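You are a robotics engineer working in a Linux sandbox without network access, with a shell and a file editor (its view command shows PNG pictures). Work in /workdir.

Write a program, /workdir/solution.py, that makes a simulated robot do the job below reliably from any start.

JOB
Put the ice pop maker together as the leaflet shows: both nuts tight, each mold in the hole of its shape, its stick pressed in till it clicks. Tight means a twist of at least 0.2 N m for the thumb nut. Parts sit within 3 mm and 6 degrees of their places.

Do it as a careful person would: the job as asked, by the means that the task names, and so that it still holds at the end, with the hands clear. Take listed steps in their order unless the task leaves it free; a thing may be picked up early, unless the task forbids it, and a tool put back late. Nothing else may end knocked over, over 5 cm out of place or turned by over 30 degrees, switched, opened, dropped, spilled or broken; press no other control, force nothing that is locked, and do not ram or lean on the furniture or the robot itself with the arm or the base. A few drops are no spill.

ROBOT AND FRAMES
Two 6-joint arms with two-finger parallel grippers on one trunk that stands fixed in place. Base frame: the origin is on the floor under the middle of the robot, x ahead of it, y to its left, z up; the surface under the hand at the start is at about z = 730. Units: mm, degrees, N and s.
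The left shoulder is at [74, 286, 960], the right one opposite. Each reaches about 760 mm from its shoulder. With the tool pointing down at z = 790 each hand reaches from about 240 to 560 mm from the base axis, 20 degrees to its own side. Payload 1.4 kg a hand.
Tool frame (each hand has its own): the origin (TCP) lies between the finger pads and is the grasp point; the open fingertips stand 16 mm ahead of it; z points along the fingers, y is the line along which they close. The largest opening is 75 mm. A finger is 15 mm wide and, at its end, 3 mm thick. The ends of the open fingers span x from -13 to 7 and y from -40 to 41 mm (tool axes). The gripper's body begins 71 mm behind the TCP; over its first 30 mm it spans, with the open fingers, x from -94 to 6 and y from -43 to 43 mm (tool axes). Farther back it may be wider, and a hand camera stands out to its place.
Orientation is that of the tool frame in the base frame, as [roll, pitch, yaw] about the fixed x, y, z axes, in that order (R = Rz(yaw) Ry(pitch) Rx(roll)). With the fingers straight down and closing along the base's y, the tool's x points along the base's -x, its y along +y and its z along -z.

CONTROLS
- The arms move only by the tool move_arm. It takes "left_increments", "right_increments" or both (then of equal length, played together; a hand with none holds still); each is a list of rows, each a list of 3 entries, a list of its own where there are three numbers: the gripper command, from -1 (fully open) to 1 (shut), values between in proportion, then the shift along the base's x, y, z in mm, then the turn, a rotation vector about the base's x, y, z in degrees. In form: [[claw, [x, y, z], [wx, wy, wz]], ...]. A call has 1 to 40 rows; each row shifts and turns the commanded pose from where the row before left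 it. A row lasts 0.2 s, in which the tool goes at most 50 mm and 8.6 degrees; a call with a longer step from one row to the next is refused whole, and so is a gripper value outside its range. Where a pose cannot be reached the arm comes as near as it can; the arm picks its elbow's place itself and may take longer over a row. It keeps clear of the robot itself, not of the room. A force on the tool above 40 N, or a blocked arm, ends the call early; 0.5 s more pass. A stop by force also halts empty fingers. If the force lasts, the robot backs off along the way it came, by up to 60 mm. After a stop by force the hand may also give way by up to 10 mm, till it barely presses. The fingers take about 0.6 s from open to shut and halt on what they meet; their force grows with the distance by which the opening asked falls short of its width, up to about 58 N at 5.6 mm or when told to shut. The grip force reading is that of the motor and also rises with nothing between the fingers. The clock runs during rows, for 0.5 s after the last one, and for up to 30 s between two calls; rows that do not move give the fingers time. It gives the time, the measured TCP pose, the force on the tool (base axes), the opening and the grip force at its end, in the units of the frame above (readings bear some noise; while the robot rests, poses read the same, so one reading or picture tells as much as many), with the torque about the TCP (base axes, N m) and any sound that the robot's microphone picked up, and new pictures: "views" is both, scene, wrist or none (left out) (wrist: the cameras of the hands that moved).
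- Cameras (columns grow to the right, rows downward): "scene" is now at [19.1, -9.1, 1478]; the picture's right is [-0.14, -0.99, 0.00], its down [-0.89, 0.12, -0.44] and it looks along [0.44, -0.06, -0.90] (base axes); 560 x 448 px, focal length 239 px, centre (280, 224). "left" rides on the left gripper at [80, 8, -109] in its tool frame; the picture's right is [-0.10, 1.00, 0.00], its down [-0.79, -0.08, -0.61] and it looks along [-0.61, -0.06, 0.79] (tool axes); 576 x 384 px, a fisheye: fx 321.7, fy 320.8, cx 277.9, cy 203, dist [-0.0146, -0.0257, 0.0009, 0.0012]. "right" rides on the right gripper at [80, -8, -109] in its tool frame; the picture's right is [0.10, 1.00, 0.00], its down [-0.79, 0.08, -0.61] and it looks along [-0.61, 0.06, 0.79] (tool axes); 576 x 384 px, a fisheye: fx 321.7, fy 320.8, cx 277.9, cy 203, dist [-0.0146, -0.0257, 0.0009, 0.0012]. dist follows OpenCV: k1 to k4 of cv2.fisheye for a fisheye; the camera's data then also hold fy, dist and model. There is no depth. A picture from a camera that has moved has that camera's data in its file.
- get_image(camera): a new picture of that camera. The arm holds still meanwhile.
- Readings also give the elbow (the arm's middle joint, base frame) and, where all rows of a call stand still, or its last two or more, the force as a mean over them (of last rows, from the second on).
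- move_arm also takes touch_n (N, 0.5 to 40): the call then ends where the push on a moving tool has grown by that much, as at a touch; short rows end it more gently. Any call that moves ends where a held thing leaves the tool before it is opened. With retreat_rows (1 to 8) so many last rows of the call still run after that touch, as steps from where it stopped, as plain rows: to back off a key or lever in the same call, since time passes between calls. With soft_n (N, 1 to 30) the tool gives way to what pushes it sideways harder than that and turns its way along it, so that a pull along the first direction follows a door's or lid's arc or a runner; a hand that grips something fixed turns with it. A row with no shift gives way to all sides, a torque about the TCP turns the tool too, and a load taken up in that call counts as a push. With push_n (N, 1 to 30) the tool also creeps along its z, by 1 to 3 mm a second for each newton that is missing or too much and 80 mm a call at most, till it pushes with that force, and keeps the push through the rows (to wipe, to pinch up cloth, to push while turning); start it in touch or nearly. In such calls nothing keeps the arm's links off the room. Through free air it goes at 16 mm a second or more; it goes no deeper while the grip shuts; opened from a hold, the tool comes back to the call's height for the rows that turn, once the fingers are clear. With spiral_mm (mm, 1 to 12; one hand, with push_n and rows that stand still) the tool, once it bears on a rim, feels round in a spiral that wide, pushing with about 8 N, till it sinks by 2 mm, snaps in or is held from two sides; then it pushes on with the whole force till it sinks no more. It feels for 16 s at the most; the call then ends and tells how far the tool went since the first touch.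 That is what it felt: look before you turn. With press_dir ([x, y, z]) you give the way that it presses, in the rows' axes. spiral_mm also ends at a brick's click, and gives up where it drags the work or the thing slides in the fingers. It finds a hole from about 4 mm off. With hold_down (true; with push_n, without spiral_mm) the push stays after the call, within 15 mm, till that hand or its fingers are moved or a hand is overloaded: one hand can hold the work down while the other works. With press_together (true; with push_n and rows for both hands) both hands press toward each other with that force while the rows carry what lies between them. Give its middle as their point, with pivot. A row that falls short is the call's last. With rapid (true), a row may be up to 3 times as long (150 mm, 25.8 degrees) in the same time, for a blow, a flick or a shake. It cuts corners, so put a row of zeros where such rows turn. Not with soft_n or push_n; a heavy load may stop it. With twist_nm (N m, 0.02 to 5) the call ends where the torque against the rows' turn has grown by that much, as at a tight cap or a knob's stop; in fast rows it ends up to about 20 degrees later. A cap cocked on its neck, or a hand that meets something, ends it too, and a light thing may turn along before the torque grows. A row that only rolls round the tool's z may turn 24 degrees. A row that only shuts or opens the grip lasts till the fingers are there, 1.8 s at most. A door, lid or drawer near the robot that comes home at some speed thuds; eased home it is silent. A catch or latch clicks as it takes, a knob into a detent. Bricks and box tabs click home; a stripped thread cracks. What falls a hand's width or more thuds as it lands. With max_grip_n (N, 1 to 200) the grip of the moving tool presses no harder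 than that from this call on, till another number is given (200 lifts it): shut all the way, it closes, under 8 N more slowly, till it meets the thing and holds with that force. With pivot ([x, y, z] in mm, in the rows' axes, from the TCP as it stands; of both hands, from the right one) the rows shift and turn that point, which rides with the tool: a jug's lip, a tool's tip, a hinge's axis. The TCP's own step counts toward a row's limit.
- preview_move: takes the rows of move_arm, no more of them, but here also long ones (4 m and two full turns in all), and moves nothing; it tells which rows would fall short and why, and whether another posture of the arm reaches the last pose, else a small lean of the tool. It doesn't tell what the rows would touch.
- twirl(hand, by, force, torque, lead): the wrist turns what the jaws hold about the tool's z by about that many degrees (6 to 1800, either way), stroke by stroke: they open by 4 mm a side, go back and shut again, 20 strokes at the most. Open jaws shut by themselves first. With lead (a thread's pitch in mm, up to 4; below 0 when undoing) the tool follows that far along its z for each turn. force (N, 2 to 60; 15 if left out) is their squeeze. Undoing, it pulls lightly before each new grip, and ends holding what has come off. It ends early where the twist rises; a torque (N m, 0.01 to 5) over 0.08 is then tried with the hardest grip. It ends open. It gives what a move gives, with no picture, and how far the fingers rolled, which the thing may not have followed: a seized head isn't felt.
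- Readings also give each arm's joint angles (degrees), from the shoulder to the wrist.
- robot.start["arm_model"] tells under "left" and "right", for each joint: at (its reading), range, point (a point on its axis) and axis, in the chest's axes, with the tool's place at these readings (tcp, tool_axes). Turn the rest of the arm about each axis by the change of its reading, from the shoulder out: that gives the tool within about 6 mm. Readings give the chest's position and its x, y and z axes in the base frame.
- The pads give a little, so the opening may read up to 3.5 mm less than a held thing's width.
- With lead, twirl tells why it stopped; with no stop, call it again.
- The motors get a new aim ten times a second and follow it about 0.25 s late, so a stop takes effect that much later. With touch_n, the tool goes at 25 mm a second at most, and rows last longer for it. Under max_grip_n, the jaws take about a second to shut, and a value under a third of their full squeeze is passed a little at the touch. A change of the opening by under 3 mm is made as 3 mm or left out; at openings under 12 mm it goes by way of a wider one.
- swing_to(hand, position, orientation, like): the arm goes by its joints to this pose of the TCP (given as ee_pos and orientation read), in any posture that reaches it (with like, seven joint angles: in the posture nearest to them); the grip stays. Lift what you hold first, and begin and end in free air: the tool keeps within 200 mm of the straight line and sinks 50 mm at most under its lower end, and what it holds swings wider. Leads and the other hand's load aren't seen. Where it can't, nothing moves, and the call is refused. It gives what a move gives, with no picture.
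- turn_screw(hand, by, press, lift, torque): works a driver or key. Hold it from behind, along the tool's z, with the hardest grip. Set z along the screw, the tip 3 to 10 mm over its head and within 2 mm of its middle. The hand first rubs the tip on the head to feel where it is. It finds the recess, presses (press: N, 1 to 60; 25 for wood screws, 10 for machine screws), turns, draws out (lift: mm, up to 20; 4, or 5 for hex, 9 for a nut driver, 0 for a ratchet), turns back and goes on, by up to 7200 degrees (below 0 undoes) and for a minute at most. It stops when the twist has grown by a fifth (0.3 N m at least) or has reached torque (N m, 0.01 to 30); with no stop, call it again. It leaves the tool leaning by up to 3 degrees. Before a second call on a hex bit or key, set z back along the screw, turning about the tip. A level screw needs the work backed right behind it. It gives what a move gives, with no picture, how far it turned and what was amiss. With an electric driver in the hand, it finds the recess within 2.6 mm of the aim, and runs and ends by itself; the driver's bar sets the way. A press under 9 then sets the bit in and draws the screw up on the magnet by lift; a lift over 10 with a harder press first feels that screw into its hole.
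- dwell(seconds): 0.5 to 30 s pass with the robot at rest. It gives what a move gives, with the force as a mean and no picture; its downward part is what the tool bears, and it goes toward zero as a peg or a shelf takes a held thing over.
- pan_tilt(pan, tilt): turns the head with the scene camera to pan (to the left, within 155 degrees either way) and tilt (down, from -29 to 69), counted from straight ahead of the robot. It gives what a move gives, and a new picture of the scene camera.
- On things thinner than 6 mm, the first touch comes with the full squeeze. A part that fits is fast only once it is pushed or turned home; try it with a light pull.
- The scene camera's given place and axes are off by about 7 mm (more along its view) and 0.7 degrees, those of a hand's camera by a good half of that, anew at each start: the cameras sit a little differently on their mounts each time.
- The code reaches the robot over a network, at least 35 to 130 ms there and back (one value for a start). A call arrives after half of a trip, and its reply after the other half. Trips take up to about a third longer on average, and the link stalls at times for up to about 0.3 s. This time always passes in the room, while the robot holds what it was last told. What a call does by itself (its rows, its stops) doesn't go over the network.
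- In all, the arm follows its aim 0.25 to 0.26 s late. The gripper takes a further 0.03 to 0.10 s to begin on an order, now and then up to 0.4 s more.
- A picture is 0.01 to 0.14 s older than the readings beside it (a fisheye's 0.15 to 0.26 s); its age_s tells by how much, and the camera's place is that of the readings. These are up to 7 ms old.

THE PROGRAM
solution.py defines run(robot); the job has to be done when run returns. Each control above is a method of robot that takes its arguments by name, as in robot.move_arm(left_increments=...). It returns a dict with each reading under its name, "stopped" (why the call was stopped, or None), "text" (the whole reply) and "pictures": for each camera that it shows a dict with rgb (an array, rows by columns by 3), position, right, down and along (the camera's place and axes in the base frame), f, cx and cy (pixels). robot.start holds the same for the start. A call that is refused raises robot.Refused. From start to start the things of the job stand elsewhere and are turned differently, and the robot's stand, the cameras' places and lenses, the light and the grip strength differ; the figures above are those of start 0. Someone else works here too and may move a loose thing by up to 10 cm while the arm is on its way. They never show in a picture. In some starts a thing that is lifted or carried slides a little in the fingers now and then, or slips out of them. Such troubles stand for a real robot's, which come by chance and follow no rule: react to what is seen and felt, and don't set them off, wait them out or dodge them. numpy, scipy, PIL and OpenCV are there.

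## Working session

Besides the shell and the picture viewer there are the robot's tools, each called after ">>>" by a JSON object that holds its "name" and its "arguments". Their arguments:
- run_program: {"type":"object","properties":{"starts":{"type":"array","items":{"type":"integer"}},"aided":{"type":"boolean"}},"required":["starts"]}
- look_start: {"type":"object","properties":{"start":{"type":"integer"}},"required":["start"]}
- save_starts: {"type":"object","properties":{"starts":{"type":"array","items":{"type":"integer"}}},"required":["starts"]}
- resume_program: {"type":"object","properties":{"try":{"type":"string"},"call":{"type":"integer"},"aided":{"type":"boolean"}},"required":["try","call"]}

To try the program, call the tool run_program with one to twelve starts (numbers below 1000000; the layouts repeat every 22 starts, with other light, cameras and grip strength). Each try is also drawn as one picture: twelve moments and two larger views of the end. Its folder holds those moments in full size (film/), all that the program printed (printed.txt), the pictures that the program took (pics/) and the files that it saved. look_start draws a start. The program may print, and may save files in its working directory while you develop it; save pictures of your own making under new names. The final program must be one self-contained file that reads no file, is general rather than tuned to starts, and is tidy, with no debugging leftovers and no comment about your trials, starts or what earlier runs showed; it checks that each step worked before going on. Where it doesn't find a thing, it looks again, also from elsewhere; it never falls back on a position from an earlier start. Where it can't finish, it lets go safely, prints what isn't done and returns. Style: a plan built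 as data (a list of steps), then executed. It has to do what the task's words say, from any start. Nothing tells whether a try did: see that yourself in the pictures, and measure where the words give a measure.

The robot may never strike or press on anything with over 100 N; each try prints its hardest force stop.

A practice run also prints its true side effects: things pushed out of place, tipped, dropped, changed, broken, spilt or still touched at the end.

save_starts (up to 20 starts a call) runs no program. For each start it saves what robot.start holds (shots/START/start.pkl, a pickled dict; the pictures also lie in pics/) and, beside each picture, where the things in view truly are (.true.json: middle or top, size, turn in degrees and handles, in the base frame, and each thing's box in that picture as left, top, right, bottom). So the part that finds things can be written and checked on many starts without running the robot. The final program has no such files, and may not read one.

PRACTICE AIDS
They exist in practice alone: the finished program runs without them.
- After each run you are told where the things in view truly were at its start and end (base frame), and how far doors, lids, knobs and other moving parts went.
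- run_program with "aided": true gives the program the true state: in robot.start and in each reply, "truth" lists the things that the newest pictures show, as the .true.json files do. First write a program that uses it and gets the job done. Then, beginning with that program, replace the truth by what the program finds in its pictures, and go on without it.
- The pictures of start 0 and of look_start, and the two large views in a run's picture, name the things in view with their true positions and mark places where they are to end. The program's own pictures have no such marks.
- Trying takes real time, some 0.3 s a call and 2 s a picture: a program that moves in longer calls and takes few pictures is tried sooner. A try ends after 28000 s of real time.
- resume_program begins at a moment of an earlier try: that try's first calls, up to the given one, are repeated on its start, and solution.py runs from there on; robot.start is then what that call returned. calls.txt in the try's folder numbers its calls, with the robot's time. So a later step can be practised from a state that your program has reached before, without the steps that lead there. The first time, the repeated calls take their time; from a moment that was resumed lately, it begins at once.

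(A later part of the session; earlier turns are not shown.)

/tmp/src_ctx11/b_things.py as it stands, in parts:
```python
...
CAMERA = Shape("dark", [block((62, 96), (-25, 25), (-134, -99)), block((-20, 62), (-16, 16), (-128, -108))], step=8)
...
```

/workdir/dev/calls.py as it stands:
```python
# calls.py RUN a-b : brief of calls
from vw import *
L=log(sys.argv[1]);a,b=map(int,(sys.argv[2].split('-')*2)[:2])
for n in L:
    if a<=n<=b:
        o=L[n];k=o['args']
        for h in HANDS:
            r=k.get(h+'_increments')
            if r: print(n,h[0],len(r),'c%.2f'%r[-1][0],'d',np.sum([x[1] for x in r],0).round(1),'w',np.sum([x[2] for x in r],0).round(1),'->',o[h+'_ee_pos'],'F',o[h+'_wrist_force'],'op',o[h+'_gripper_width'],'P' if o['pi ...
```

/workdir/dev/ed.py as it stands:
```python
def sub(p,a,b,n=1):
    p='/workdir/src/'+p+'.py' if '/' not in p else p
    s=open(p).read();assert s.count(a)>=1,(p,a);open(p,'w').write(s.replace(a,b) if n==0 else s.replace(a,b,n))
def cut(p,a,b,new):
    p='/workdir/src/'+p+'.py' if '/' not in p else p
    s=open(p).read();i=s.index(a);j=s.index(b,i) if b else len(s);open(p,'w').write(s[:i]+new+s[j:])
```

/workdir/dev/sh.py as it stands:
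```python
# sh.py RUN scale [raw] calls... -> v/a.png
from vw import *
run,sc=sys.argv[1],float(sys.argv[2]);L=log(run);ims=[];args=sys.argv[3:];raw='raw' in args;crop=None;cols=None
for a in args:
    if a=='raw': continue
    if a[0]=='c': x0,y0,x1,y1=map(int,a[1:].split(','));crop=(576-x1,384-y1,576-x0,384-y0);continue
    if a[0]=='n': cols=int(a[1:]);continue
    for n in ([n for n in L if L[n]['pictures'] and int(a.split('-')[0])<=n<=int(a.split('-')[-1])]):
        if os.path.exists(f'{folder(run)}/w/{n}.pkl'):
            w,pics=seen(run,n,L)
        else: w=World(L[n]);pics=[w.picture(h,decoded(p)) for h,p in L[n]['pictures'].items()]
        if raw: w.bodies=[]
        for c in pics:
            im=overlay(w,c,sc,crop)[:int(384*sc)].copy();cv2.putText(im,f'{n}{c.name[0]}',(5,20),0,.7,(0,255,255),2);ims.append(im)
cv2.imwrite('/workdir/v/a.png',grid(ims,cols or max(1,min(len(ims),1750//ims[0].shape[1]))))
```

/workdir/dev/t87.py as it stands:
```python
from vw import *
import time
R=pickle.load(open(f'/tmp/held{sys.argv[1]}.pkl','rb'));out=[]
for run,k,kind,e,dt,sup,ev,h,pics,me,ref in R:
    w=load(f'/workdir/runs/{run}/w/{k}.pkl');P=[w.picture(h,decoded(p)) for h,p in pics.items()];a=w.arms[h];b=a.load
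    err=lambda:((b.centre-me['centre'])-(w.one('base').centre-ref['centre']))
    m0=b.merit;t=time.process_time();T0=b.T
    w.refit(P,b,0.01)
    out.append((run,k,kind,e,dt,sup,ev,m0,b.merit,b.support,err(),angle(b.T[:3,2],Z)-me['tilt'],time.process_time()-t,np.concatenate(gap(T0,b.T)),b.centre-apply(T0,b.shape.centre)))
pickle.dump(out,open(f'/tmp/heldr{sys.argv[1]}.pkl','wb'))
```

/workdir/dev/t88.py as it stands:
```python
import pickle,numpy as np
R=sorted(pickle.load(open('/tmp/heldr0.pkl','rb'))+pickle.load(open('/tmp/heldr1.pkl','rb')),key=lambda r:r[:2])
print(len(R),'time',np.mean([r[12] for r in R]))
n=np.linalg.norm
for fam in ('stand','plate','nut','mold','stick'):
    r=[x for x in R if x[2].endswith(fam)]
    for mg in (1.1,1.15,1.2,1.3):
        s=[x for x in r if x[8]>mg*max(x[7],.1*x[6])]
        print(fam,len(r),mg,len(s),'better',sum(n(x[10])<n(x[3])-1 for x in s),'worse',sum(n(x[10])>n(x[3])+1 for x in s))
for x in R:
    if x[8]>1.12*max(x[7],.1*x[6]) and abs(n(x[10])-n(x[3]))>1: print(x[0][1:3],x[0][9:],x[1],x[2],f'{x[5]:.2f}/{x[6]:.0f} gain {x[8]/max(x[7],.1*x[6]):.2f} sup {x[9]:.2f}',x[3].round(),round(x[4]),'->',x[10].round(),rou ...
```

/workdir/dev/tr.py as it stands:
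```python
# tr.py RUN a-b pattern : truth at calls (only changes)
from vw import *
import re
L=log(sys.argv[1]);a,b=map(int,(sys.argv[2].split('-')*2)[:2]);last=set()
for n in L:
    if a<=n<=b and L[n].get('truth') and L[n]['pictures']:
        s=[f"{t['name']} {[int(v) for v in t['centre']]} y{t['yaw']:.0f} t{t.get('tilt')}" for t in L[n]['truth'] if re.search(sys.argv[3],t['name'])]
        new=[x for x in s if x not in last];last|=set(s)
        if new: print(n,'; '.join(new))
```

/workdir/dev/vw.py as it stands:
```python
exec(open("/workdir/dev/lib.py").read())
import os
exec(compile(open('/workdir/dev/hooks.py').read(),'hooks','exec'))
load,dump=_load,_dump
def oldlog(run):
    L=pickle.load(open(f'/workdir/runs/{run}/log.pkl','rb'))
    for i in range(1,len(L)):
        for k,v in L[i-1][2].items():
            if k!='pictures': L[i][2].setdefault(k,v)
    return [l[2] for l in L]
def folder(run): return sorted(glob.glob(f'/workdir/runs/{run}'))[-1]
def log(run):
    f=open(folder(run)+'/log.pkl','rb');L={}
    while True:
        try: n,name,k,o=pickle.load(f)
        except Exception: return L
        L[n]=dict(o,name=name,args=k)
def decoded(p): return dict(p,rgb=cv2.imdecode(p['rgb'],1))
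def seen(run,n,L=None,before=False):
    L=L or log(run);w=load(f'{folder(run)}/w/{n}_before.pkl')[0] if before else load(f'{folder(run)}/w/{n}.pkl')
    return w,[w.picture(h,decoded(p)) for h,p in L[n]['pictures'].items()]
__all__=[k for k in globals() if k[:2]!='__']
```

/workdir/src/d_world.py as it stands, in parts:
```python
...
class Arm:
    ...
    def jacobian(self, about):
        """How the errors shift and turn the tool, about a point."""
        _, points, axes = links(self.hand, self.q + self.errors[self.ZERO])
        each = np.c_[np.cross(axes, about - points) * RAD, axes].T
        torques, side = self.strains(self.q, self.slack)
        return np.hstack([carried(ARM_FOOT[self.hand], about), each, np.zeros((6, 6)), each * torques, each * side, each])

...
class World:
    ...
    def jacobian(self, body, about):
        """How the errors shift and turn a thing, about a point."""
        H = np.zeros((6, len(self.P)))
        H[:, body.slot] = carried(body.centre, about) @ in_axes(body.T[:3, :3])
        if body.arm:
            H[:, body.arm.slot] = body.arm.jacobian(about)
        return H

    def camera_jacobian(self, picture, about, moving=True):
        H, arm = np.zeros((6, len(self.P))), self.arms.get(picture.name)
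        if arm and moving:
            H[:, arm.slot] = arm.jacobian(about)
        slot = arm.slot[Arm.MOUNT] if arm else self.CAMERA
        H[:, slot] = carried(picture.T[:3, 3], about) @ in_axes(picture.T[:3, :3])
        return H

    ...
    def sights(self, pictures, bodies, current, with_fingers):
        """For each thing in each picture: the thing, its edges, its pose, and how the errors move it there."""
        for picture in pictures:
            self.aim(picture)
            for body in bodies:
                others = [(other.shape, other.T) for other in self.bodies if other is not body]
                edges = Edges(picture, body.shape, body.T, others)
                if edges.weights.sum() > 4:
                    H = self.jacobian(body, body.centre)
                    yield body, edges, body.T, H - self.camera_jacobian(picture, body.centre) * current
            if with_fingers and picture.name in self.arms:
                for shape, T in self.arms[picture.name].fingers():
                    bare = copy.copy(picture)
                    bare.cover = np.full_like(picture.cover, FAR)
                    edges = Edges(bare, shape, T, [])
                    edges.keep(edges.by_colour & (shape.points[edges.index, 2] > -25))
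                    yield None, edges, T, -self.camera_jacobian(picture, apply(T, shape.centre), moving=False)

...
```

>>> {"name": "run_program", "arguments": {"starts": [47,31,34,35,43,45], "aided": true}}

```text
start 47: the program ran to its end; ended at 2267 s after 1269 calls; force stops 0; side effects: none; picture: runs/035_start47/film.png
truly, at the start (base frame, mm): freezer base middle [562.0, -61.0, 747.0], turned -88.0 degrees; end stand middle [540.0, -450.0, 782.0], turned -90.0 degrees; end stand middle [635.0, -450.0, 782.0], turned -90.0 degrees; mold plate middle [540.0, 310.0, 761.0], turned 0.0 degrees; round mold middle [450.0, 200.0, 782.0], turned 0.0 degrees; round mold middle [427.0, 118.0, 782.0], turned -92.0 degrees; square mold middle [540.0, 200.0, 782.0], turned 0.0 degrees; square mold middle [540.0, 138.0, 782.0], turned 0.0 degrees; flat mold middle [630.0, 200.0, 782.0], turned 0.0 degrees; flat mold middle [630.0, 138.0, 782.0], turned 0.0 degrees; thumb nut middle [383.0, -475.0, 744.0], turned 150.0 degrees; thumb nut middle [414.0, -338.0, 747.0], turned 18.0 degrees; round pop stick middle [470.0, -440.0, 762.0], turned 83.0 degrees; round pop stick middle [465.0, -355.0, 800.0], turned -90.0 degrees; square pop stick middle [615.0, -355.0, 800.0], turned -90.0 degrees; square pop stick middle [358.0, -275.0, 753.0], turned 175.0 degrees
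truly, at the end (base frame, mm): freezer base middle [443.0, -72.0, 747.0], turned -98.0 degrees; end stand middle [459.0, 45.0, 794.0], turned -98.0 degrees; end stand middle [427.0, -189.0, 794.0], turned -98.0 degrees; mold plate middle [444.0, -72.0, 831.0], turned -98.0 degrees; round mold middle [410.0, -1.0, 797.0], turned -30.0 degrees; round mold middle [477.0, -144.0, 797.0], turned -158.0 degrees; square mold middle [486.0, -78.0, 797.0], turned -7.0 degrees; square mold middle [401.0, -67.0, 797.0], turned -97.0 degrees; flat mold middle [495.0, -13.0, 797.0], turned -98.0 degrees; flat mold middle [392.0, -131.0, 797.0], turned -98.0 degrees; thumb nut middle [427.0, -189.0, 834.0], turned -65.0 degrees; thumb nut middle [459.0, 45.0, 834.0], turned 89.0 degrees; round pop stick middle [410.0, -1.0, 834.0], turned -97.0 degrees; round pop stick middle [477.0, -144.0, 834.0], turned 81.0 degrees; square pop stick middle [486.0, -78.0, 834.0], turned -99.0 degrees; square pop stick middle [401.0, -67.0, 834.0], turned -96.0 degrees
left [] fails 1 t 2266.9

start 31: the program ran to its end; ended at 1718 s after 919 calls; force stops 0; side effects: none; picture: runs/035_start31/film.png
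truly, at the start (base frame, mm): freezer base middle [540.0, -65.0, 747.0], turned -90.0 degrees; end stand middle [490.0, -450.0, 782.0], turned -90.0 degrees; end stand middle [585.0, -450.0, 782.0], turned -90.0 degrees; mold plate middle [490.0, 310.0, 761.0], turned 0.0 degrees; round mold middle [400.0, 200.0, 782.0], turned 0.0 degrees; round mold middle [400.0, 138.0, 782.0], turned 0.0 degrees; square mold middle [490.0, 200.0, 782.0], turned 0.0 degrees; square mold middle [470.0, 126.0, 782.0], turned -178.0 degrees; flat mold middle [580.0, 200.0, 782.0], turned 0.0 degrees; flat mold middle [580.0, 138.0, 782.0], turned 0.0 degrees; thumb nut middle [334.0, -319.0, 744.0], turned -8.0 degrees; thumb nut middle [366.0, -272.0, 747.0], turned 84.0 degrees; round pop stick middle [490.0, -280.0, 800.0], turned -90.0 degrees; round pop stick middle [433.0, -393.0, 762.0], turned 34.0 degrees; square pop stick middle [565.0, -355.0, 800.0], turned -90.0 degrees; square pop stick middle [415.0, -280.0, 800.0], turned -90.0 degrees
truly, at the end (base frame, mm): freezer base middle [440.0, -57.0, 747.0], turned -85.0 degrees; end stand middle [429.0, 61.0, 794.0], turned -85.0 degrees; end stand middle [451.0, -174.0, 794.0], turned -85.0 degrees; mold plate middle [440.0, -56.0, 831.0], turned -84.0 degrees; round mold middle [390.0, 6.0, 797.0], turned -33.0 degrees; round mold middle [490.0, -117.0, 797.0], turned -24.0 degrees; square mold middle [482.0, -52.0, 797.0], turned -85.0 degrees; square mold middle [397.0, -60.0, 797.0], turned -175.0 degrees; flat mold middle [476.0, 14.0, 797.0], turned -84.0 degrees; flat mold middle [404.0, -126.0, 797.0], turned -84.0 degrees; thumb nut middle [451.0, -174.0, 834.0], turned 127.0 degrees; thumb nut middle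 [429.0, 61.0, 834.0], turned -125.0 degrees; round pop stick middle [490.0, -117.0, 834.0], turned -84.0 degrees; round pop stick middle [390.0, 6.0, 834.0], turned 94.0 degrees; square pop stick middle [397.0, -60.0, 834.0], turned -84.0 degrees; square pop stick middle [482.0, -52.0, 834.0], turned -86.0 degrees
left [] fails 1 t 1718.1

start 34: the program ran to its end; ended at 1814 s after 982 calls; force stops 0; side effects: none; picture: runs/035_start34/film.png
truly, at the start (base frame, mm): freezer base middle [440.0, -165.0, 747.0], turned -90.0 degrees; end stand middle [390.0, -550.0, 782.0], turned -90.0 degrees; end stand middle [485.0, -550.0, 782.0], turned -90.0 degrees; mold plate middle [390.0, 210.0, 761.0], turned 0.0 degrees; round mold middle [300.0, 100.0, 782.0], turned 0.0 degrees; round mold middle [300.0, 38.0, 782.0], turned 0.0 degrees; square mold middle [390.0, 100.0, 782.0], turned 0.0 degrees; square mold middle [390.0, 38.0, 782.0], turned 0.0 degrees; flat mold middle [480.0, 100.0, 782.0], turned 0.0 degrees; flat mold middle [480.0, 38.0, 782.0], turned 0.0 degrees; thumb nut middle [315.0, -520.0, 747.0], turned -90.0 degrees; thumb nut middle [275.0, -580.0, 747.0], turned -90.0 degrees; round pop stick middle [390.0, -380.0, 800.0], turned -90.0 degrees; round pop stick middle [231.0, -511.0, 754.0], turned -170.0 degrees; square pop stick middle [465.0, -455.0, 800.0], turned -90.0 degrees; square pop stick middle [315.0, -380.0, 800.0], turned -90.0 degrees
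truly, at the end (base frame, mm): freezer base middle [425.0, -158.0, 747.0], turned -87.0 degrees; end stand middle [419.0, -40.0, 794.0], turned -88.0 degrees; end stand middle [432.0, -276.0, 794.0], turned -87.0 degrees; mold plate middle [425.0, -158.0, 831.0], turned -87.0 degrees; round mold middle [379.0, -95.0, 797.0], turned -26.0 degrees; round mold middle [472.0, -221.0, 797.0], turned -54.0 degrees; square mold middle [383.0, -160.0, 797.0], turned 3.0 degrees; square mold middle [468.0, -155.0, 797.0], turned 4.0 degrees; flat mold middle [386.0, -226.0, 797.0], turned -87.0 degrees; flat mold middle [464.0, -89.0, 797.0], turned 94.0 degrees; thumb nut middle [432.0, -276.0, 834.0], turned 119.0 degrees; thumb nut middle [419.0, -40.0, 834.0], turned 42.0 degrees; round pop stick middle [472.0, -221.0, 834.0], turned -84.0 degrees; round pop stick middle [379.0, -95.0, 834.0], turned -86.0 degrees; square pop stick middle [383.0, -160.0, 834.0], turned 93.0 degrees; square pop stick middle [468.0, -155.0, 834.0], turned 96.0 degrees
left [] fails 5 t 1814.0

start 35: the program ran to its end; ended at 1734 s after 905 calls; force stops 0; side effects: none; picture: runs/035_start35/film.png
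truly, at the start (base frame, mm): freezer base middle [540.0, -65.0, 747.0], turned -90.0 degrees; end stand middle [490.0, -450.0, 782.0], turned -90.0 degrees; end stand middle [585.0, -450.0, 782.0], turned -90.0 degrees; mold plate middle [487.0, 313.0, 761.0], turned 0.0 degrees; round mold middle [398.0, 202.0, 782.0], turned 0.0 degrees; round mold middle [423.0, 130.0, 782.0], turned -105.0 degrees; square mold middle [488.0, 203.0, 782.0], turned 0.0 degrees; square mold middle [488.0, 141.0, 782.0], turned 0.0 degrees; flat mold middle [578.0, 203.0, 782.0], turned 0.0 degrees; flat mold middle [578.0, 141.0, 782.0], turned 0.0 degrees; thumb nut middle [376.0, -408.0, 747.0], turned -139.0 degrees; thumb nut middle [427.0, -479.0, 747.0], turned 95.0 degrees; round pop stick middle [490.0, -280.0, 800.0], turned -90.0 degrees; round pop stick middle [294.0, -244.0, 754.0], turned -166.0 degrees; square pop stick middle [565.0, -355.0, 800.0], turned -90.0 degrees; square pop stick middle [315.0, -313.0, 753.0], turned 154.0 degrees
truly, at the end (base frame, mm): freezer base middle [439.0, -66.0, 747.0], turned -92.0 degrees; end stand middle [443.0, 52.0, 794.0], turned -92.0 degrees; end stand middle [436.0, -183.0, 794.0], turned -92.0 degrees; mold plate middle [439.0, -65.0, 831.0], turned -91.0 degrees; round mold middle [397.0, 3.0, 797.0], turned -31.0 degrees; round mold middle [481.0, -131.0, 797.0], turned -114.0 degrees; square mold middle [483.0, -66.0, 797.0], turned -1.0 degrees; square mold middle [396.0, -64.0, 797.0], turned -1.0 degrees; flat mold middle [484.0, 0.0, 797.0], turned -91.0 degrees; flat mold middle [395.0, -130.0, 797.0], turned -92.0 degrees; thumb nut middle [443.0, 52.0, 834.0], turned 133.0 degrees; thumb nut middle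 [436.0, -183.0, 834.0], turned -99.0 degrees; round pop stick middle [481.0, -131.0, 834.0], turned -82.0 degrees; round pop stick middle [397.0, 3.0, 834.0], turned -91.0 degrees; square pop stick middle [483.0, -66.0, 834.0], turned -93.0 degrees; square pop stick middle [396.0, -64.0, 834.0], turned 90.0 degrees
left [] fails 0 t 1733.8

start 43: the program ran to its end; ended at 1635 s after 854 calls; force stops 0; side effects: none; picture: runs/035_start43/film.png
truly, at the start (base frame, mm): freezer base middle [440.0, -115.0, 747.0], turned -90.0 degrees; end stand middle [379.0, -502.0, 782.0], turned -91.0 degrees; end stand middle [474.0, -504.0, 782.0], turned -91.0 degrees; mold plate middle [390.0, 260.0, 761.0], turned 0.0 degrees; round mold middle [300.0, 150.0, 782.0], turned 0.0 degrees; round mold middle [328.0, 68.0, 782.0], turned -13.0 degrees; square mold middle [390.0, 150.0, 782.0], turned 0.0 degrees; square mold middle [390.0, 88.0, 782.0], turned 0.0 degrees; flat mold middle [480.0, 150.0, 782.0], turned 0.0 degrees; flat mold middle [480.0, 88.0, 782.0], turned 0.0 degrees; thumb nut middle [222.0, -304.0, 743.0], turned -99.0 degrees; thumb nut middle [276.0, -500.0, 747.0], turned 83.0 degrees; round pop stick middle [381.0, -332.0, 800.0], turned -91.0 degrees; round pop stick middle [244.0, -427.0, 762.0], turned 146.0 degrees; square pop stick middle [455.0, -408.0, 800.0], turned -91.0 degrees; square pop stick middle [306.0, -331.0, 800.0], turned -91.0 degrees
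truly, at the end (base frame, mm): freezer base middle [408.0, -110.0, 747.0], turned -87.0 degrees; end stand middle [415.0, -228.0, 794.0], turned -87.0 degrees; mold plate middle [408.0, -111.0, 831.0], turned -86.0 degrees; round mold middle [361.0, -48.0, 797.0], turned -87.0 degrees; round mold middle [456.0, -174.0, 797.0], turned -56.0 degrees; square mold middle [365.0, -113.0, 797.0], turned 3.0 degrees; square mold middle [451.0, -108.0, 797.0], turned -87.0 degrees; flat mold middle [446.0, -43.0, 797.0], turned -86.0 degrees; flat mold middle [369.0, -179.0, 797.0], turned -87.0 degrees; thumb nut middle [401.0, 8.0, 834.0], turned 108.0 degrees; thumb nut middle [415.0, -228.0, 834.0], turned -133.0 degrees; round pop stick middle [456.0, -174.0, 834.0], turned 97.0 degrees; round pop stick middle [361.0, -48.0, 834.0], turned -86.0 degrees; square pop stick middle [365.0, -113.0, 834.0], turned 94.0 degrees; square pop stick middle [451.0, -108.0, 834.0], turned 93.0 degrees; flat pop stick middle [446.0, -43.0, 834.0], turned 94.0 degrees
left [] fails 0 t 1635.0

start 45: the program ran to its end; ended at 2667 s after 1452 calls; force stops 0; side effects: none; picture: runs/035_start45/film.png
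truly, at the start (base frame, mm): freezer base middle [490.0, -65.0, 747.0], turned -90.0 degrees; end stand middle [440.0, -450.0, 782.0], turned -90.0 degrees; end stand middle [535.0, -450.0, 782.0], turned -90.0 degrees; mold plate middle [440.0, 310.0, 761.0], turned 0.0 degrees; round mold middle [350.0, 200.0, 782.0], turned 0.0 degrees; round mold middle [350.0, 138.0, 782.0], turned 0.0 degrees; square mold middle [440.0, 200.0, 782.0], turned 0.0 degrees; square mold middle [440.0, 138.0, 782.0], turned 0.0 degrees; flat mold middle [530.0, 200.0, 782.0], turned 0.0 degrees; flat mold middle [530.0, 138.0, 782.0], turned 0.0 degrees; thumb nut middle [344.0, -421.0, 747.0], turned 93.0 degrees; thumb nut middle [282.0, -386.0, 744.0], turned -65.0 degrees; round pop stick middle [297.0, -236.0, 762.0], turned 90.0 degrees; round pop stick middle [365.0, -355.0, 800.0], turned -90.0 degrees; square pop stick middle [515.0, -355.0, 800.0], turned -90.0 degrees; square pop stick middle [365.0, -280.0, 800.0], turned -90.0 degrees
truly, at the end (base frame, mm): freezer base middle [445.0, -67.0, 747.0], turned -90.0 degrees; end stand middle [446.0, -185.0, 794.0], turned -90.0 degrees; mold plate middle [445.0, -66.0, 831.0], turned -89.0 degrees; round mold middle [400.0, -2.0, 797.0], turned -30.0 degrees; round mold middle [489.0, -133.0, 797.0], turned -29.0 degrees; square mold middle [488.0, -66.0, 797.0], turned 91.0 degrees; square mold middle [402.0, -67.0, 797.0], turned 1.0 degrees; flat mold middle [487.0, 0.0, 797.0], turned -89.0 degrees; flat mold middle [403.0, -133.0, 797.0], turned 90.0 degrees; thumb nut middle [446.0, -184.0, 834.0], turned -68.0 degrees; thumb nut middle [444.0, 51.0, 834.0], turned 112.0 degrees; round pop stick middle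 [400.0, -2.0, 834.0], turned -89.0 degrees; round pop stick middle [489.0, -133.0, 834.0], turned 91.0 degrees; square pop stick middle [402.0, -67.0, 834.0], turned 90.0 degrees; square pop stick middle [488.0, -66.0, 834.0], turned -91.0 degrees; flat pop stick middle [403.0, -132.0, 834.0], turned -90.0 degrees
left [] fails 14 t 2666.8
```

```bash
cd /workdir; cat dev/bad.sh; for s in 47 31 34 35 43 45; do echo "#### $s snaps $(grep -c 'heard: snap' runs/035_start$s/out.txt)"; grep -E "attempt [0-9]+:|recovering|heard: [^s]|stopped: " runs/035_start$s/out.txt | grep -v "torque\|twist" | cut -c1-150; done
```

```text
#!/bin/bash
# bad.sh RUN_startK : blocks of out.txt with trouble
grep -v ' low \[' /workdir/runs/$1/out.txt | grep -v 'insert t\|feel_for\|pinch ->' | sed 's/ z\[[^]]*\] x\[[^]]*\]//' | cut -c1-170 | awk '/^== /{if(bad)printf "%s", blk; blk=""; bad=0} {blk=blk $0 "\n"} /attempt [0-9]|recovering|thud|Traceback/{bad=1} END{if(bad)printf "%s", blk}'
#### 47 snaps 6
screw left nut, attempt 1: the nut has moved
#### 31 snaps 6
plug far square stick, attempt 1: the right hand does not get to the square stick
#### 34 snaps 6
place far flat mold, attempt 1: the right hand does not get to the flat mold
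place near square mold, attempt 1: the right hand does not get to the square mold
  [514] stopped: stopped in row 4 (right hand): the held thing left the tool; the commanded pose is now the measured one
place near square mold, attempt 2: the square mold has slipped out of the right hand
place near flat mold, attempt 1: the square mold is not where it was
place near square mold, attempt 3: the square mold is not where it was
#### 35 snaps 6
#### 43 snaps 6
#### 45 snaps 6
place right stand, attempt 1: the right hand does not get to the stand
place right stand, attempt 2: the right hand does not get to the stand
place right stand, attempt 3: the right hand does not get to the stand
place right stand, attempt 4: the stand is not where it was
place right stand, attempt 5: the right hand does not get to the stand
place right stand, attempt 6: the right hand does not get to the stand
place right stand, attempt 7: the right hand does not get to the stand
place right stand, attempt 8: the right hand does not get to the stand
While recovering: the right arm was stopped on its way: None
place right stand, attempt 9: the stand is caught on its way out
place right stand, attempt 10: the stand is caught on its way out
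place right stand, attempt 11: the stand is caught on its way out
screw right nut, attempt 1: the nut does not go in
place far square mold, attempt 1: the right hand does not get to the square mold
place far square mold, attempt 2: the right hand does not get to the square mold
```

```bash
cd /workdir; dev/bad.sh 035_start45 | head -70
```

```text
== [172] t=334.7 cpu=32 place right stand #0
  [172] pinch stand at [ 536. -440.  781.] right w12 z56 t15 c0.1 exit [ 0.  0. 25.]
place right stand, attempt 1: the right hand does not get to the stand
  [182] find_again stand [ 535.3 -439.8  781.7] sup 0.86/85
== [190] t=371.0 cpu=34 place right stand #1
  [190] pinch stand at [ 535. -440.  782.] right w12 z56 t30 c0.1 exit [ 0.  0. 25.]
place right stand, attempt 2: the right hand does not get to the stand
  [200] find_again stand [ 535.2 -439.9  782. ] sup 0.78/80
== [208] t=406.7 cpu=36 place right stand #2
  [208] pinch stand at [ 535. -440.  782.] right w12 z56 t15 c0.4 exit [ 0.  0. 25.]
place right stand, attempt 3: the right hand does not get to the stand
  [218] find_again stand [ 535.1 -439.5  781.9] sup 0.87/86
== [226] t=443.6 cpu=37 place right stand #3
  [226] pinch stand at [ 536. -439.  781.] right w12 z56 t15 c0.3 exit [ 0.  0. 25.]
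place right stand, attempt 4: the stand is not where it was
  [229] find_again stand [ 535.9 -439.3  781.3] sup 0.03/87
  [237] adopt -> stand [ 535.6 -426.5  780.2] sup 0.83/162
== [237] t=465.9 cpu=39 place right stand #4
  [237] pinch stand at [ 536. -426.  780.] right w56 z35 t6 c4.8 exit [ 0.  0. 59.]
place right stand, attempt 5: the right hand does not get to the stand
  [247] find_again stand [ 535.3 -426.7  780. ] sup 0.60/66
  [255] adopt -> stand [ 536.9 -452.3  780.3] sup 0.76/196
== [255] t=502.7 cpu=42 place right stand #5
  [255] pinch stand at [ 537. -452.  780.] right w12 z56 t25 c5.1 exit [ 0.  7. 59.]
place right stand, attempt 6: the right hand does not get to the stand
  [265] find_again stand [ 536.8 -452.6  780.7] sup 0.73/86
== [273] t=535.2 cpu=44 place right stand #6
  [273] pinch stand at [ 537. -453.  780.] right w12 z56 t36 c4.2 exit [ 0.  7. 59.]
place right stand, attempt 7: the right hand does not get to the stand
  [283] find_again stand [ 537.1 -450.9  781. ] sup 0.54/72
== [291] t=567.2 cpu=47 place right stand #7
  [291] pinch stand at [ 537. -453.  781.] right w12 z56 t36 c5.0 exit [ 0. -7. 59.]
place right stand, attempt 8: the right hand does not get to the stand
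  [301] find_again stand [ 535.3 -449.9  782.1] sup 0.55/57
  [306] right hand out of reach, approached as far as the arm can row 17 (row 17: joint 4 at its end (1 is at the shoulder); short by 5.0 mm and 2.0 degrees)
While recovering: the right arm was stopped on its way: None
  [306] find_again stand [ 532.2 -452.4  781.4] sup 0.66/60
== [314] t=615.4 cpu=50 place right stand #8
  [314] pinch stand at [ 536. -452.  781.] right w12 z56 t36 c4.5 exit [ 0.  7. 59.]
  [0] way_out (12, array([ 0.,  7., 59.]))
place right stand, attempt 9: the stand is caught on its way out
  [334] find_again stand [ 536.8 -452.6  781.2] sup 0.82/71
== [342] t=665.9 cpu=58 place right stand #9
  [342] pinch stand at [ 537. -452.  780.] right w12 z56 t36 c3.8 exit [ 0. -7. 59.]
  [0] way_out (12, array([ 0.,  7., 59.]))
place right stand, attempt 10: the stand is caught on its way out
  [362] find_again stand [ 536.3 -452.2  781.1] sup 0.77/76
== [370] t=717.0 cpu=68 place right stand #10
  [370] pinch stand at [ 536. -453.  780.] right w12 z56 t36 c3.8 exit [ 0. -7. 59.]
  [0] way_out (12, array([ 0.,  7., 59.]))
place right stand, attempt 11: the stand is caught on its way out
  [389] find_again stand [ 537.1 -452.3  780.4] sup 0.79/75
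== [490] t=922.1 cpu=92 screw right nut #0
  [490] pinch nut at [ 345. -411.  748.] right w25 z11 t3 c0.8 exit [ 0.  0. 25.]
  [502] take -> sup 0.63/25 off plan [ 0.1  0.5 -0.7 -0.9  2.4  0. ]
screw right nut, attempt 1: the nut does not go in
== [847] t=1679.2 cpu=122 place far square mold #0
  [847] pinch square mold at [441. 148. 782.] right w36 z88 t45 c0.3 exit [ 0.  0. 25.]
place far square mold, attempt 1: the right hand does not get to the square mold
  [857] find_again square mold [441.3 148.5 782.1] sup 0.83/84
== [865] t=1717.2 cpu=124 place far square mold #1
  [865] pinch square mold at [441. 148. 782.] right w36 z88 t45 c0.2 exit [ 0.  0. 25.]
place far square mold, attempt 2: the right hand does not get to the square mold
  [876] find_again square mold [441.4 148.7 782. ] sup 0.85/81
```

```bash
cd /workdir; dev/bad.sh 035_start34 | head -50; dev/bad.sh 035_start31
```

```text
== [376] t=775.1 cpu=49 place far flat mold #0
  [376] pinch flat mold at [481.  54. 783.] right w48 z88 t30 c0.3 exit [ 0.  0. 25.]
place far flat mold, attempt 1: the right hand does not get to the flat mold
  [386] find_again flat mold [480.9  53.9 782.9] sup 0.67/146
== [469] t=924.9 cpu=55 place near square mold #0
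  [469] pinch square mold at [391. 115. 783.] right w36 z88 t30 c0.1 exit [ 0.  0. 25.]
place near square mold, attempt 1: the right hand does not get to the square mold
  [479] find_again square mold [390.6 116.  782.6] sup 0.74/156
== [494] t=981.2 cpu=57 place near square mold #1
  [494] pinch square mold at [391. 116. 783.] right w36 z90 t30 c0.6 exit [ 0.  0. 25.]
  [506] take -> sup 0.62/151 off plan [-0.5 -0.   2.8 -0.1  0.2  0.2]
  [514] stopped: stopped in row 4 (right hand): the held thing left the tool; the commanded pose is now the measured one
place near square mold, attempt 2: the square mold has slipped out of the right hand
  [517] find_again square mold [ 382.7 -148.1  750. ] sup 0.60/151
  [525] adopt -> square mold [ 413.1 -137.4  817.4] sup 0.48/91
== [525] t=1033.3 cpu=62 place near flat mold #0
  [525] pinch flat mold at [481. 116. 783.] right w48 z88 t45 c0.4 exit [ 0.  0. 25.]
  [536] take -> sup 0.59/161 off plan [-0.8  2.   0.5 -0.7  0.7  0.6]
  [550] insert -> [ 2.5 -0.3  0.7]
place near flat mold, attempt 1: the square mold is not where it was
  [554] find_again square mold [ 468.3 -141.7  797.4] sup 0.30/55
== [562] t=1101.3 cpu=66 place near square mold #2
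  [562] nudge square mold at [ 414. -137.  818.] right w6 z65 t47 c9.2 exit [ 0. 30.  0.]
place near square mold, attempt 3: the square mold is not where it was
  [564] find_again square mold [ 412.6 -137.7  818.1] sup 0.35/44
  [572] adopt -> square mold [ 384.  -147.7  797.1] sup 0.67/360
== [577] t=1180.9 cpu=135 plug far square stick #0
  [577] pinch square stick at [ 414. -275.  800.] right w11 z82 t15 c0.2 exit [ 0.  0. 70.]
  [590] take -> sup 0.81/50 off plan [ 2.1  0.4 -0.7 -0.5  0.7  0.6]
  [610] insert -> [1.9 2.8 0.5]
  [614] set_in -> [0.9 3.6 0.7] sup 0.85/57
  [614] pressing -> right t16 w27.0
plug far square stick, attempt 1: the right hand does not get to the square stick
```

```bash
cd /workdir/dev; python3 calls.py 035_start45 172-182 | cut -c1-170; python3 calls.py 035_start45 848-857 | cut -c1-170; python3 calls.py 035_start34 377-386 | cut -c1-170;  python3 calls.py 035_start31 614-624 | cut -c1-170; python3 tr.py 035_start45 170-400 'end stand' | cut -c1-150 | head; python3 sh.py 035_start45 1 n3 174 192 228 239
```

```text
172 r 1 c0.41 d [0. 0. 0.] w [0. 0. 0.] -> [355.5, 84.1, 883.1] F [0.7, 2.6, 0.1] op 22.3 P  
173 r 26 c0.07 d [ 188.9 -534.9  -60. ] w [10.  14.9 11.3] -> [546.3, -450.2, 830.1] F [0.8, -0.7, -0.3] op 35.3   
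174 r 1 c0.07 d [0. 0. 0.] w [0. 0. 0.] -> [546.2, -450.2, 830.1] F [0.7, 0.1, -0.2] op 35.3 P  
175 r 3 c0.07 d [-17.9  -3.6  -3.7] w [-0.8  4.6  2.9] -> [527.6, -452.1, 825.1] F [-0.4, 1.9, 0.5] op 35.3   
176 r 2 c0.07 d [ 3.4  1.5 -2.7] w [-1.   0.1  0.5] -> [529.4, -452.7, 821.2] F [-1.2, 0.3, 0.6] op 35.3   
177 r 9 c0.07 d [  7.6   2.6 -35. ] w [ 0.9  0.3 -0.4] -> [537.4, -451.7, 785.9] F [-2.0, 0.1, 0.3] op 35.3   
178 r 2 c0.07 d [-2.6 -1.6  4.5] w [-0.1 -0.3 -0.3] -> [534.9, -452.3, 784.8] F [1.7, -1.0, 0.0] op 35.3   
179 r 2 c0.07 d [ 0.1 -1.5  2.9] w [-0.  -0.5 -0.1] -> [534.9, -453.3, 788.7] F [1.7, -0.2, 0.5] op 35.3   
180 r 2 c0.07 d [ 0.  -0.3 -0.7] w [0.1 0.  0.1] -> [533.6, -453.1, 788.7] F [1.9, -0.5, 0.4] op 35.3   
181 r 2 c0.07 d [-1.2  0.2 -1.6] w [0.2 0.4 0.1] -> [532.7, -452.5, 786.9] F [-1.6, 0.3, 0.6] op 35.3   
182 r 12 c0.07 d [-22.    1.9  72.7] w [ 0.3  0.1 -0.1] -> [512.6, -451.4, 859.2] F [1.9, -0.1, 1.0] op 35.3   
848 r 14 c-0.57 d [-18.9 240.5 -13.8] w [11.7 -6.9 61.3] -> [440.1, 90.6, 878.9] F [-0.7, -0.8, -0.3] op 59.4   
849 r 1 c-0.57 d [0. 0. 0.] w [0. 0. 0.] -> [439.9, 90.8, 879.0] F [-2.0, -0.5, 0.5] op 59.4 P  
850 r 4 c-0.57 d [ -0.   19.  -20.2] w [-0.   0.8 -1.2] -> [438.5, 109.1, 858.1] F [-0.8, -1.1, 0.1] op 59.4   
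851 r 2 c-0.57 d [ 1.5  5.2 -3.3] w [ 0.1 -0.3 -0.7] -> [441.5, 114.8, 856.8] F [0.6, -0.8, 1.3] op 59.4   
852 r 7 c-0.57 d [ -2.1  17.4 -20. ] w [-0.6  0.4  0.2] -> [438.8, 131.7, 835.7] F [-2.5, -1.2, -0.3] op 59.4   
853 r 2 c-0.57 d [ 1.  -3.  -0.5] w [ 0.1  0.8 -0.1] -> [439.7, 130.2, 834.3] F [-1.8, -1.8, -0.2] op 59.4   
854 r 2 c-0.57 d [-0.6 -1.2 -0.5] w [-0.1  0.2  0.4] -> [439.6, 129.0, 834.0] F [-1.4, -1.0, -0.2] op 59.4   
855 r 2 c-0.57 d [-1.5  3.1 -0.5] w [-0.1 -0.6  0.1] -> [439.1, 131.3, 833.5] F [4.9, 2.5, -0.3] op 59.4   
856 r 2 c-0.57 d [-1.7  0.2 -0.3] w [-0.1  0.3  0.2] -> [436.8, 131.3, 832.9] F [3.2, 3.1, -0.8] op 59.4   
857 r 9 c-0.57 d [ 1.3 -3.6 55.1] w [ 0.1 -0.2 -0.2] -> [436.5, 127.3, 880.7] F [0.0, 0.9, -0.6] op 59.4   
377 r 15 c-0.89 d [ 31.1 158.2 -17.1] w [21.2 -7.7 84. ] -> [483.6, -6.4, 878.0] F [-6.9, -3.2, -1.4] op 71.3   
378 r 1 c-0.89 d [0. 0. 0.] w [0. 0. 0.] -> [484.3, -6.2, 878.8] F [-2.0, -0.6, -0.7] op 71.3 P  
379 r 4 c-0.89 d [ -1.8  17.3 -22.7] w [ 0.2  0.8 -0.6] -> [479.2, 11.2, 855.3] F [-1.1, -0.5, -0.9] op 71.3   
380 r 2 c-0.89 d [ 2.   0.9 -5.4] w [-0.3 -0.1 -0.3] -> [481.5, 12.5, 851.1] F [-2.1, -0.4, -0.3] op 71.3   
381 r 7 c-0.89 d [  0.1  13.1 -23.2] w [-0.3 -0.2 -0.1] -> [482.2, 28.0, 828.6] F [1.0, -0.4, 0.9] op 71.3   
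382 r 2 c-0.89 d [-0.1 -6.7 -1.1] w [-0.4  0.8  0.1] -> [481.9, 24.2, 827.3] F [-0.8, -0.6, 0.7] op 71.3   
383 r 2 c-0.89 d [-0.4 -2.1 -0.4] w [-0.2  0.3 -0. ] -> [480.6, 21.4, 825.6] F [-1.5, -1.1, 0.5] op 71.3   
384 r 2 c-0.89 d [ 2.   2.3 -0.2] w [ 0.4 -0.5 -0.1] -> [482.4, 22.7, 824.5] F [1.4, -0.2, 0.7] op 71.3   
385 r 2 c-0.89 d [-2.2 -0.6  0.7] w [-0.2  0.5 -0. ] -> [480.3, 21.8, 823.8] F [-0.6, -0.2, -0.3] op 71.3   
386 r 10 c-0.89 d [  0.2 -24.7  50.8] w [ 0.6 -0.5  0.1] -> [479.7, -2.2, 868.7] F [-0.2, 0.4, -0.5] op 71.3   
614 r 1 c0.41 d [0. 0. 0.] w [0. 0. 0.] -> [487.9, -63.6, 919.4] F [-0.6, 0.2, -0.1] op 22.0 P  
615 r 18 c0.28 d [-17.6  14.1   0.3] w [-22.2 -29.   87.5] -> [472.1, -50.8, 926.8] F [-1.9, -1.2, -0.4] op 27.0   
616 r 1 c0.28 d [0. 0. 0.] w [0. 0. 0.] -> [472.0, -50.8, 926.8] F [-1.2, -1.1, 0.0] op 27.0 P  
617 r 3 c0.28 d [  5.7   2.5 -22.7] w [ 0.4 -1.4 -0.1] -> [477.4, -47.6, 900.5] F [2.0, 1.7, 1.6] op 27.0   
618 r 2 c0.28 d [ 3.1 -3.1 -5.9] w [ 0.1  0.2 -0.4] -> [479.1, -49.7, 896.6] F [-0.5, -0.2, -0.6] op 27.0   
619 r 8 c0.28 d [  6.8  -0.2 -30.2] w [-0.1  0.6 -0.1] -> [485.8, -50.4, 867.0] F [-2.0, -0.9, -0.3] op 27.0   
620 r 2 c0.28 d [1.3 2.5 5.7] w [ 0.8 -0.8 -0.1] -> [488.9, -48.6, 867.5] F [-3.8, -0.7, 0.2] op 27.0   
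621 r 2 c0.28 d [-3.1  1.8  2.7] w [0.  0.1 0.2] -> [488.0, -47.7, 871.2] F [4.7, 2.8, 0.8] op 27.0   
622 r 2 c0.28 d [-1.   1.5  0.4] w [-0.1 -0.1  0.2] -> [486.4, -46.2, 871.6] F [1.9, 0.5, -0.1] op 27.0   
623 r 2 c0.28 d [ 0.9 -0.9  0.3] w [-0.4 -0.3  0.1] -> [486.6, -46.4, 872.7] F [1.4, 0.3, -0.1] op 27.0   
624 r 9 c0.28 d [-10.8   0.4  52.1] w [ 0.3 -0.6  0. ] -> [474.7, -47.0, 920.3] F [0.1, -0.4, -1.4] op 27.0   
170 end stand [444, 51, 794] y-90 t0; end stand [535, -450, 782] y-90 t0
228 end stand [535, -437, 781] y-90 t21
249 end stand [536, -463, 781] y-90 t21
293 end stand [537, -460, 782] y-90 t16
```

View /workdir/v/a.png

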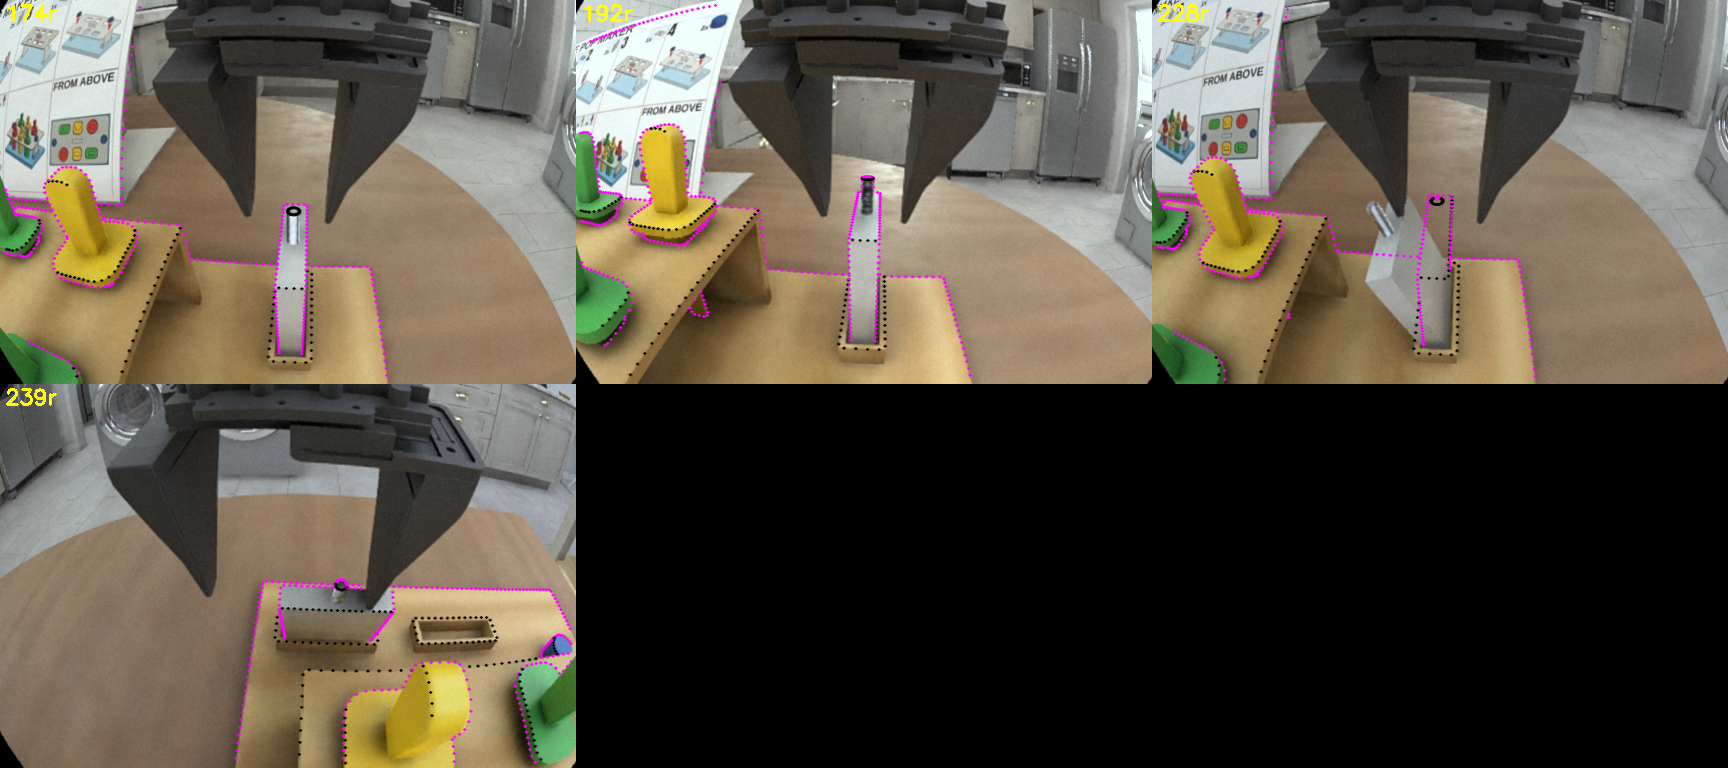

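```bash
cd /workdir/dev; cat > /tmp/e4.py <<'EOF'
from ed import *
sub('d_world','''                    H = self.jacobian(body, body.centre)
                    yield body, edges, body.T, H - self.camera_jacobian(picture, body.centre) * current
''','''                    H = self.jacobian(body, body.centre) - self.camera_jacobian(picture, body.centre)
                    H[:, :self.CAMERA[-1] + 1] *= current
                    yield body, edges, body.T, H
''')
EOF
PYTHONPATH=. python3 /tmp/e4.py; export OMP_NUM_THREADS=1 OPENBLAS_NUM_THREADS=1; (python3 t87.py 0 & python3 t87.py 1; wait); python3 t88.py | grep -v "^plate" | awk '/gain/{ if ($0 ~ /gain 1.1/) next } {print}'; python3 calls.py 035_start34 503-515 | cut -c1-170; python3 sh.py 035_start34 1 n3 506-514
```

```text
384 time 0.14930528076041658
stand 56 1.1 12 better 8 worse 1
stand 56 1.15 6 better 5 worse 0
stand 56 1.2 6 better 5 worse 0
stand 56 1.3 2 better 1 worse 0
nut 42 1.1 4 better 0 worse 0
nut 42 1.15 4 better 0 worse 0
nut 42 1.2 4 better 0 worse 0
nut 42 1.3 2 better 0 worse 0
mold 157 1.1 3 better 2 worse 1
mold 157 1.15 2 better 2 worse 0
mold 157 1.2 1 better 1 worse 0
mold 157 1.3 1 better 1 worse 0
stick 117 1.1 10 better 1 worse 6
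stick 117 1.15 5 better 1 worse 3
stick 117 1.2 5 better 1 worse 3
stick 117 1.3 0 better 0 worse 0
30 10 575 round stick 0.71/51 gain 1.20 sup 0.80 [-0.  1.  0.] 2 -> [-0.  2.  4.] 1
30 11 126 stand 0.68/73 gain 1.26 sup 0.79 [-0.  1.  5.] 2 -> [ 1.  1. -2.] 1
30 11 575 flat mold 0.38/41 gain 6.00 sup 0.62 [-0. -1. 13.] 0 -> [-1. -1. -1.] 0
30 11 591 flat mold 0.66/23 gain 1.20 sup 0.81 [-1. -4. -1.] 2 -> [-1.  0. -2.] 7
32 0 639 round stick 0.72/83 gain 1.21 sup 0.82 [ 0.  8. -1.] -2 -> [ 0.  1. -1.] 0
32 0 799 flat stick 0.80/27 gain 1.29 sup 0.86 [-1. -0. -1.] -1 -> [-1. -5.  1.] 1
32 25 246 stand 0.68/63 gain 1.48 sup 0.80 [ 1. -1.  7.] -1 -> [ 2. -1. -1.] -2
32 25 257 stand 0.74/63 gain 1.25 sup 0.75 [-4. -0.  9.] 4 -> [-1. -1.  1.] -5
32 25 326 stand 0.74/65 gain 1.22 sup 0.78 [-9.  1. 11.] 3 -> [-0. -0. -0.] -1
32 25 384 stand 0.74/62 gain 1.26 sup 0.78 [-9.  0. 10.] -2 -> [-1. -1.  1.] 4
32 36 822 flat stick 0.65/53 gain 1.26 sup 0.80 [-0.  0. -2.] 0 -> [-0. -2. -4.] 5
503 r 2 c1.00 d [0. 0. 0.] w [0. 0. 0.] -> [391.3, 88.5, 832.3] F [-1.3, -1.3, -0.8] op 35.0   
504 r 2 c1.00 d [ 0.1 -0.5 10.2] w [ 0.1 -0.1 -0. ] -> [390.9, 86.6, 835.9] F [0.8, 0.6, -0.3] op 35.0   
505 r 4 c1.00 d [ 0.6 -0.1 22.4] w [ 0.3 -0.1  0.1] -> [392.6, 88.1, 857.4] F [2.0, 3.2, -1.2] op 35.0   
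506 r 1 c1.00 d [0. 0. 0.] w [0. 0. 0.] -> [392.2, 88.6, 857.9] F [1.0, 0.1, 0.0] op 35.0 P  
507 r 18 c1.00 d [ -15.4 -261.6   65.4] w [0.2 1.  4.7] -> [375.2, -172.7, 931.6] F [1.9, 1.5, 1.0] op 35.0   
508 r 1 c1.00 d [0. 0. 0.] w [0. 0. 0.] -> [375.1, -172.7, 931.5] F [0.5, 0.6, 1.3] op 35.0 P  
509 r 4 c1.00 d [ -1.7   3.6 -14.6] w [ 0.2  0.1 -0.5] -> [374.3, -170.0, 917.5] F [0.2, -1.0, -0.3] op 35.0   
510 r 2 c1.00 d [2.4 1.6 2. ] w [ 0.2 -0.7 -0.2] -> [375.9, -169.1, 916.9] F [-1.1, -1.1, -1.3] op 35.0   
511 r 2 c1.00 d [0.  0.  3.8] w [-0.  -0.5 -0.3] -> [376.5, -168.2, 919.1] F [2.9, 1.2, 0.0] op 35.0   
512 r 6 c1.00 d [ -1.5  -3.1 -10.4] w [-0.1  0.5  0. ] -> [376.1, -169.3, 912.3] F [-0.5, -0.5, 0.3] op 35.0   
513 r 5 c1.00 d [-0.6 -1.4 -9. ] w [-0.1  0.5  0.2] -> [375.6, -170.7, 903.2] F [0.1, -0.4, 0.8] op 35.0   
514 r 4 c1.00 d [ -0.8   1.4 -14.2] w [-0.1 -0.2  0.4] -> [376.5, -170.1, 888.3] F [0.5, 0.5, -0.8] op 7.4   stopped in row 4 (right hand):
515 r 4 c1.00 d [ -1.9   1.  -14.9] w [-0.1  0.4 -0.4] -> [374.9, -169.1, 875.0] F [0.8, 0.0, 1.9] op 0.0   
```

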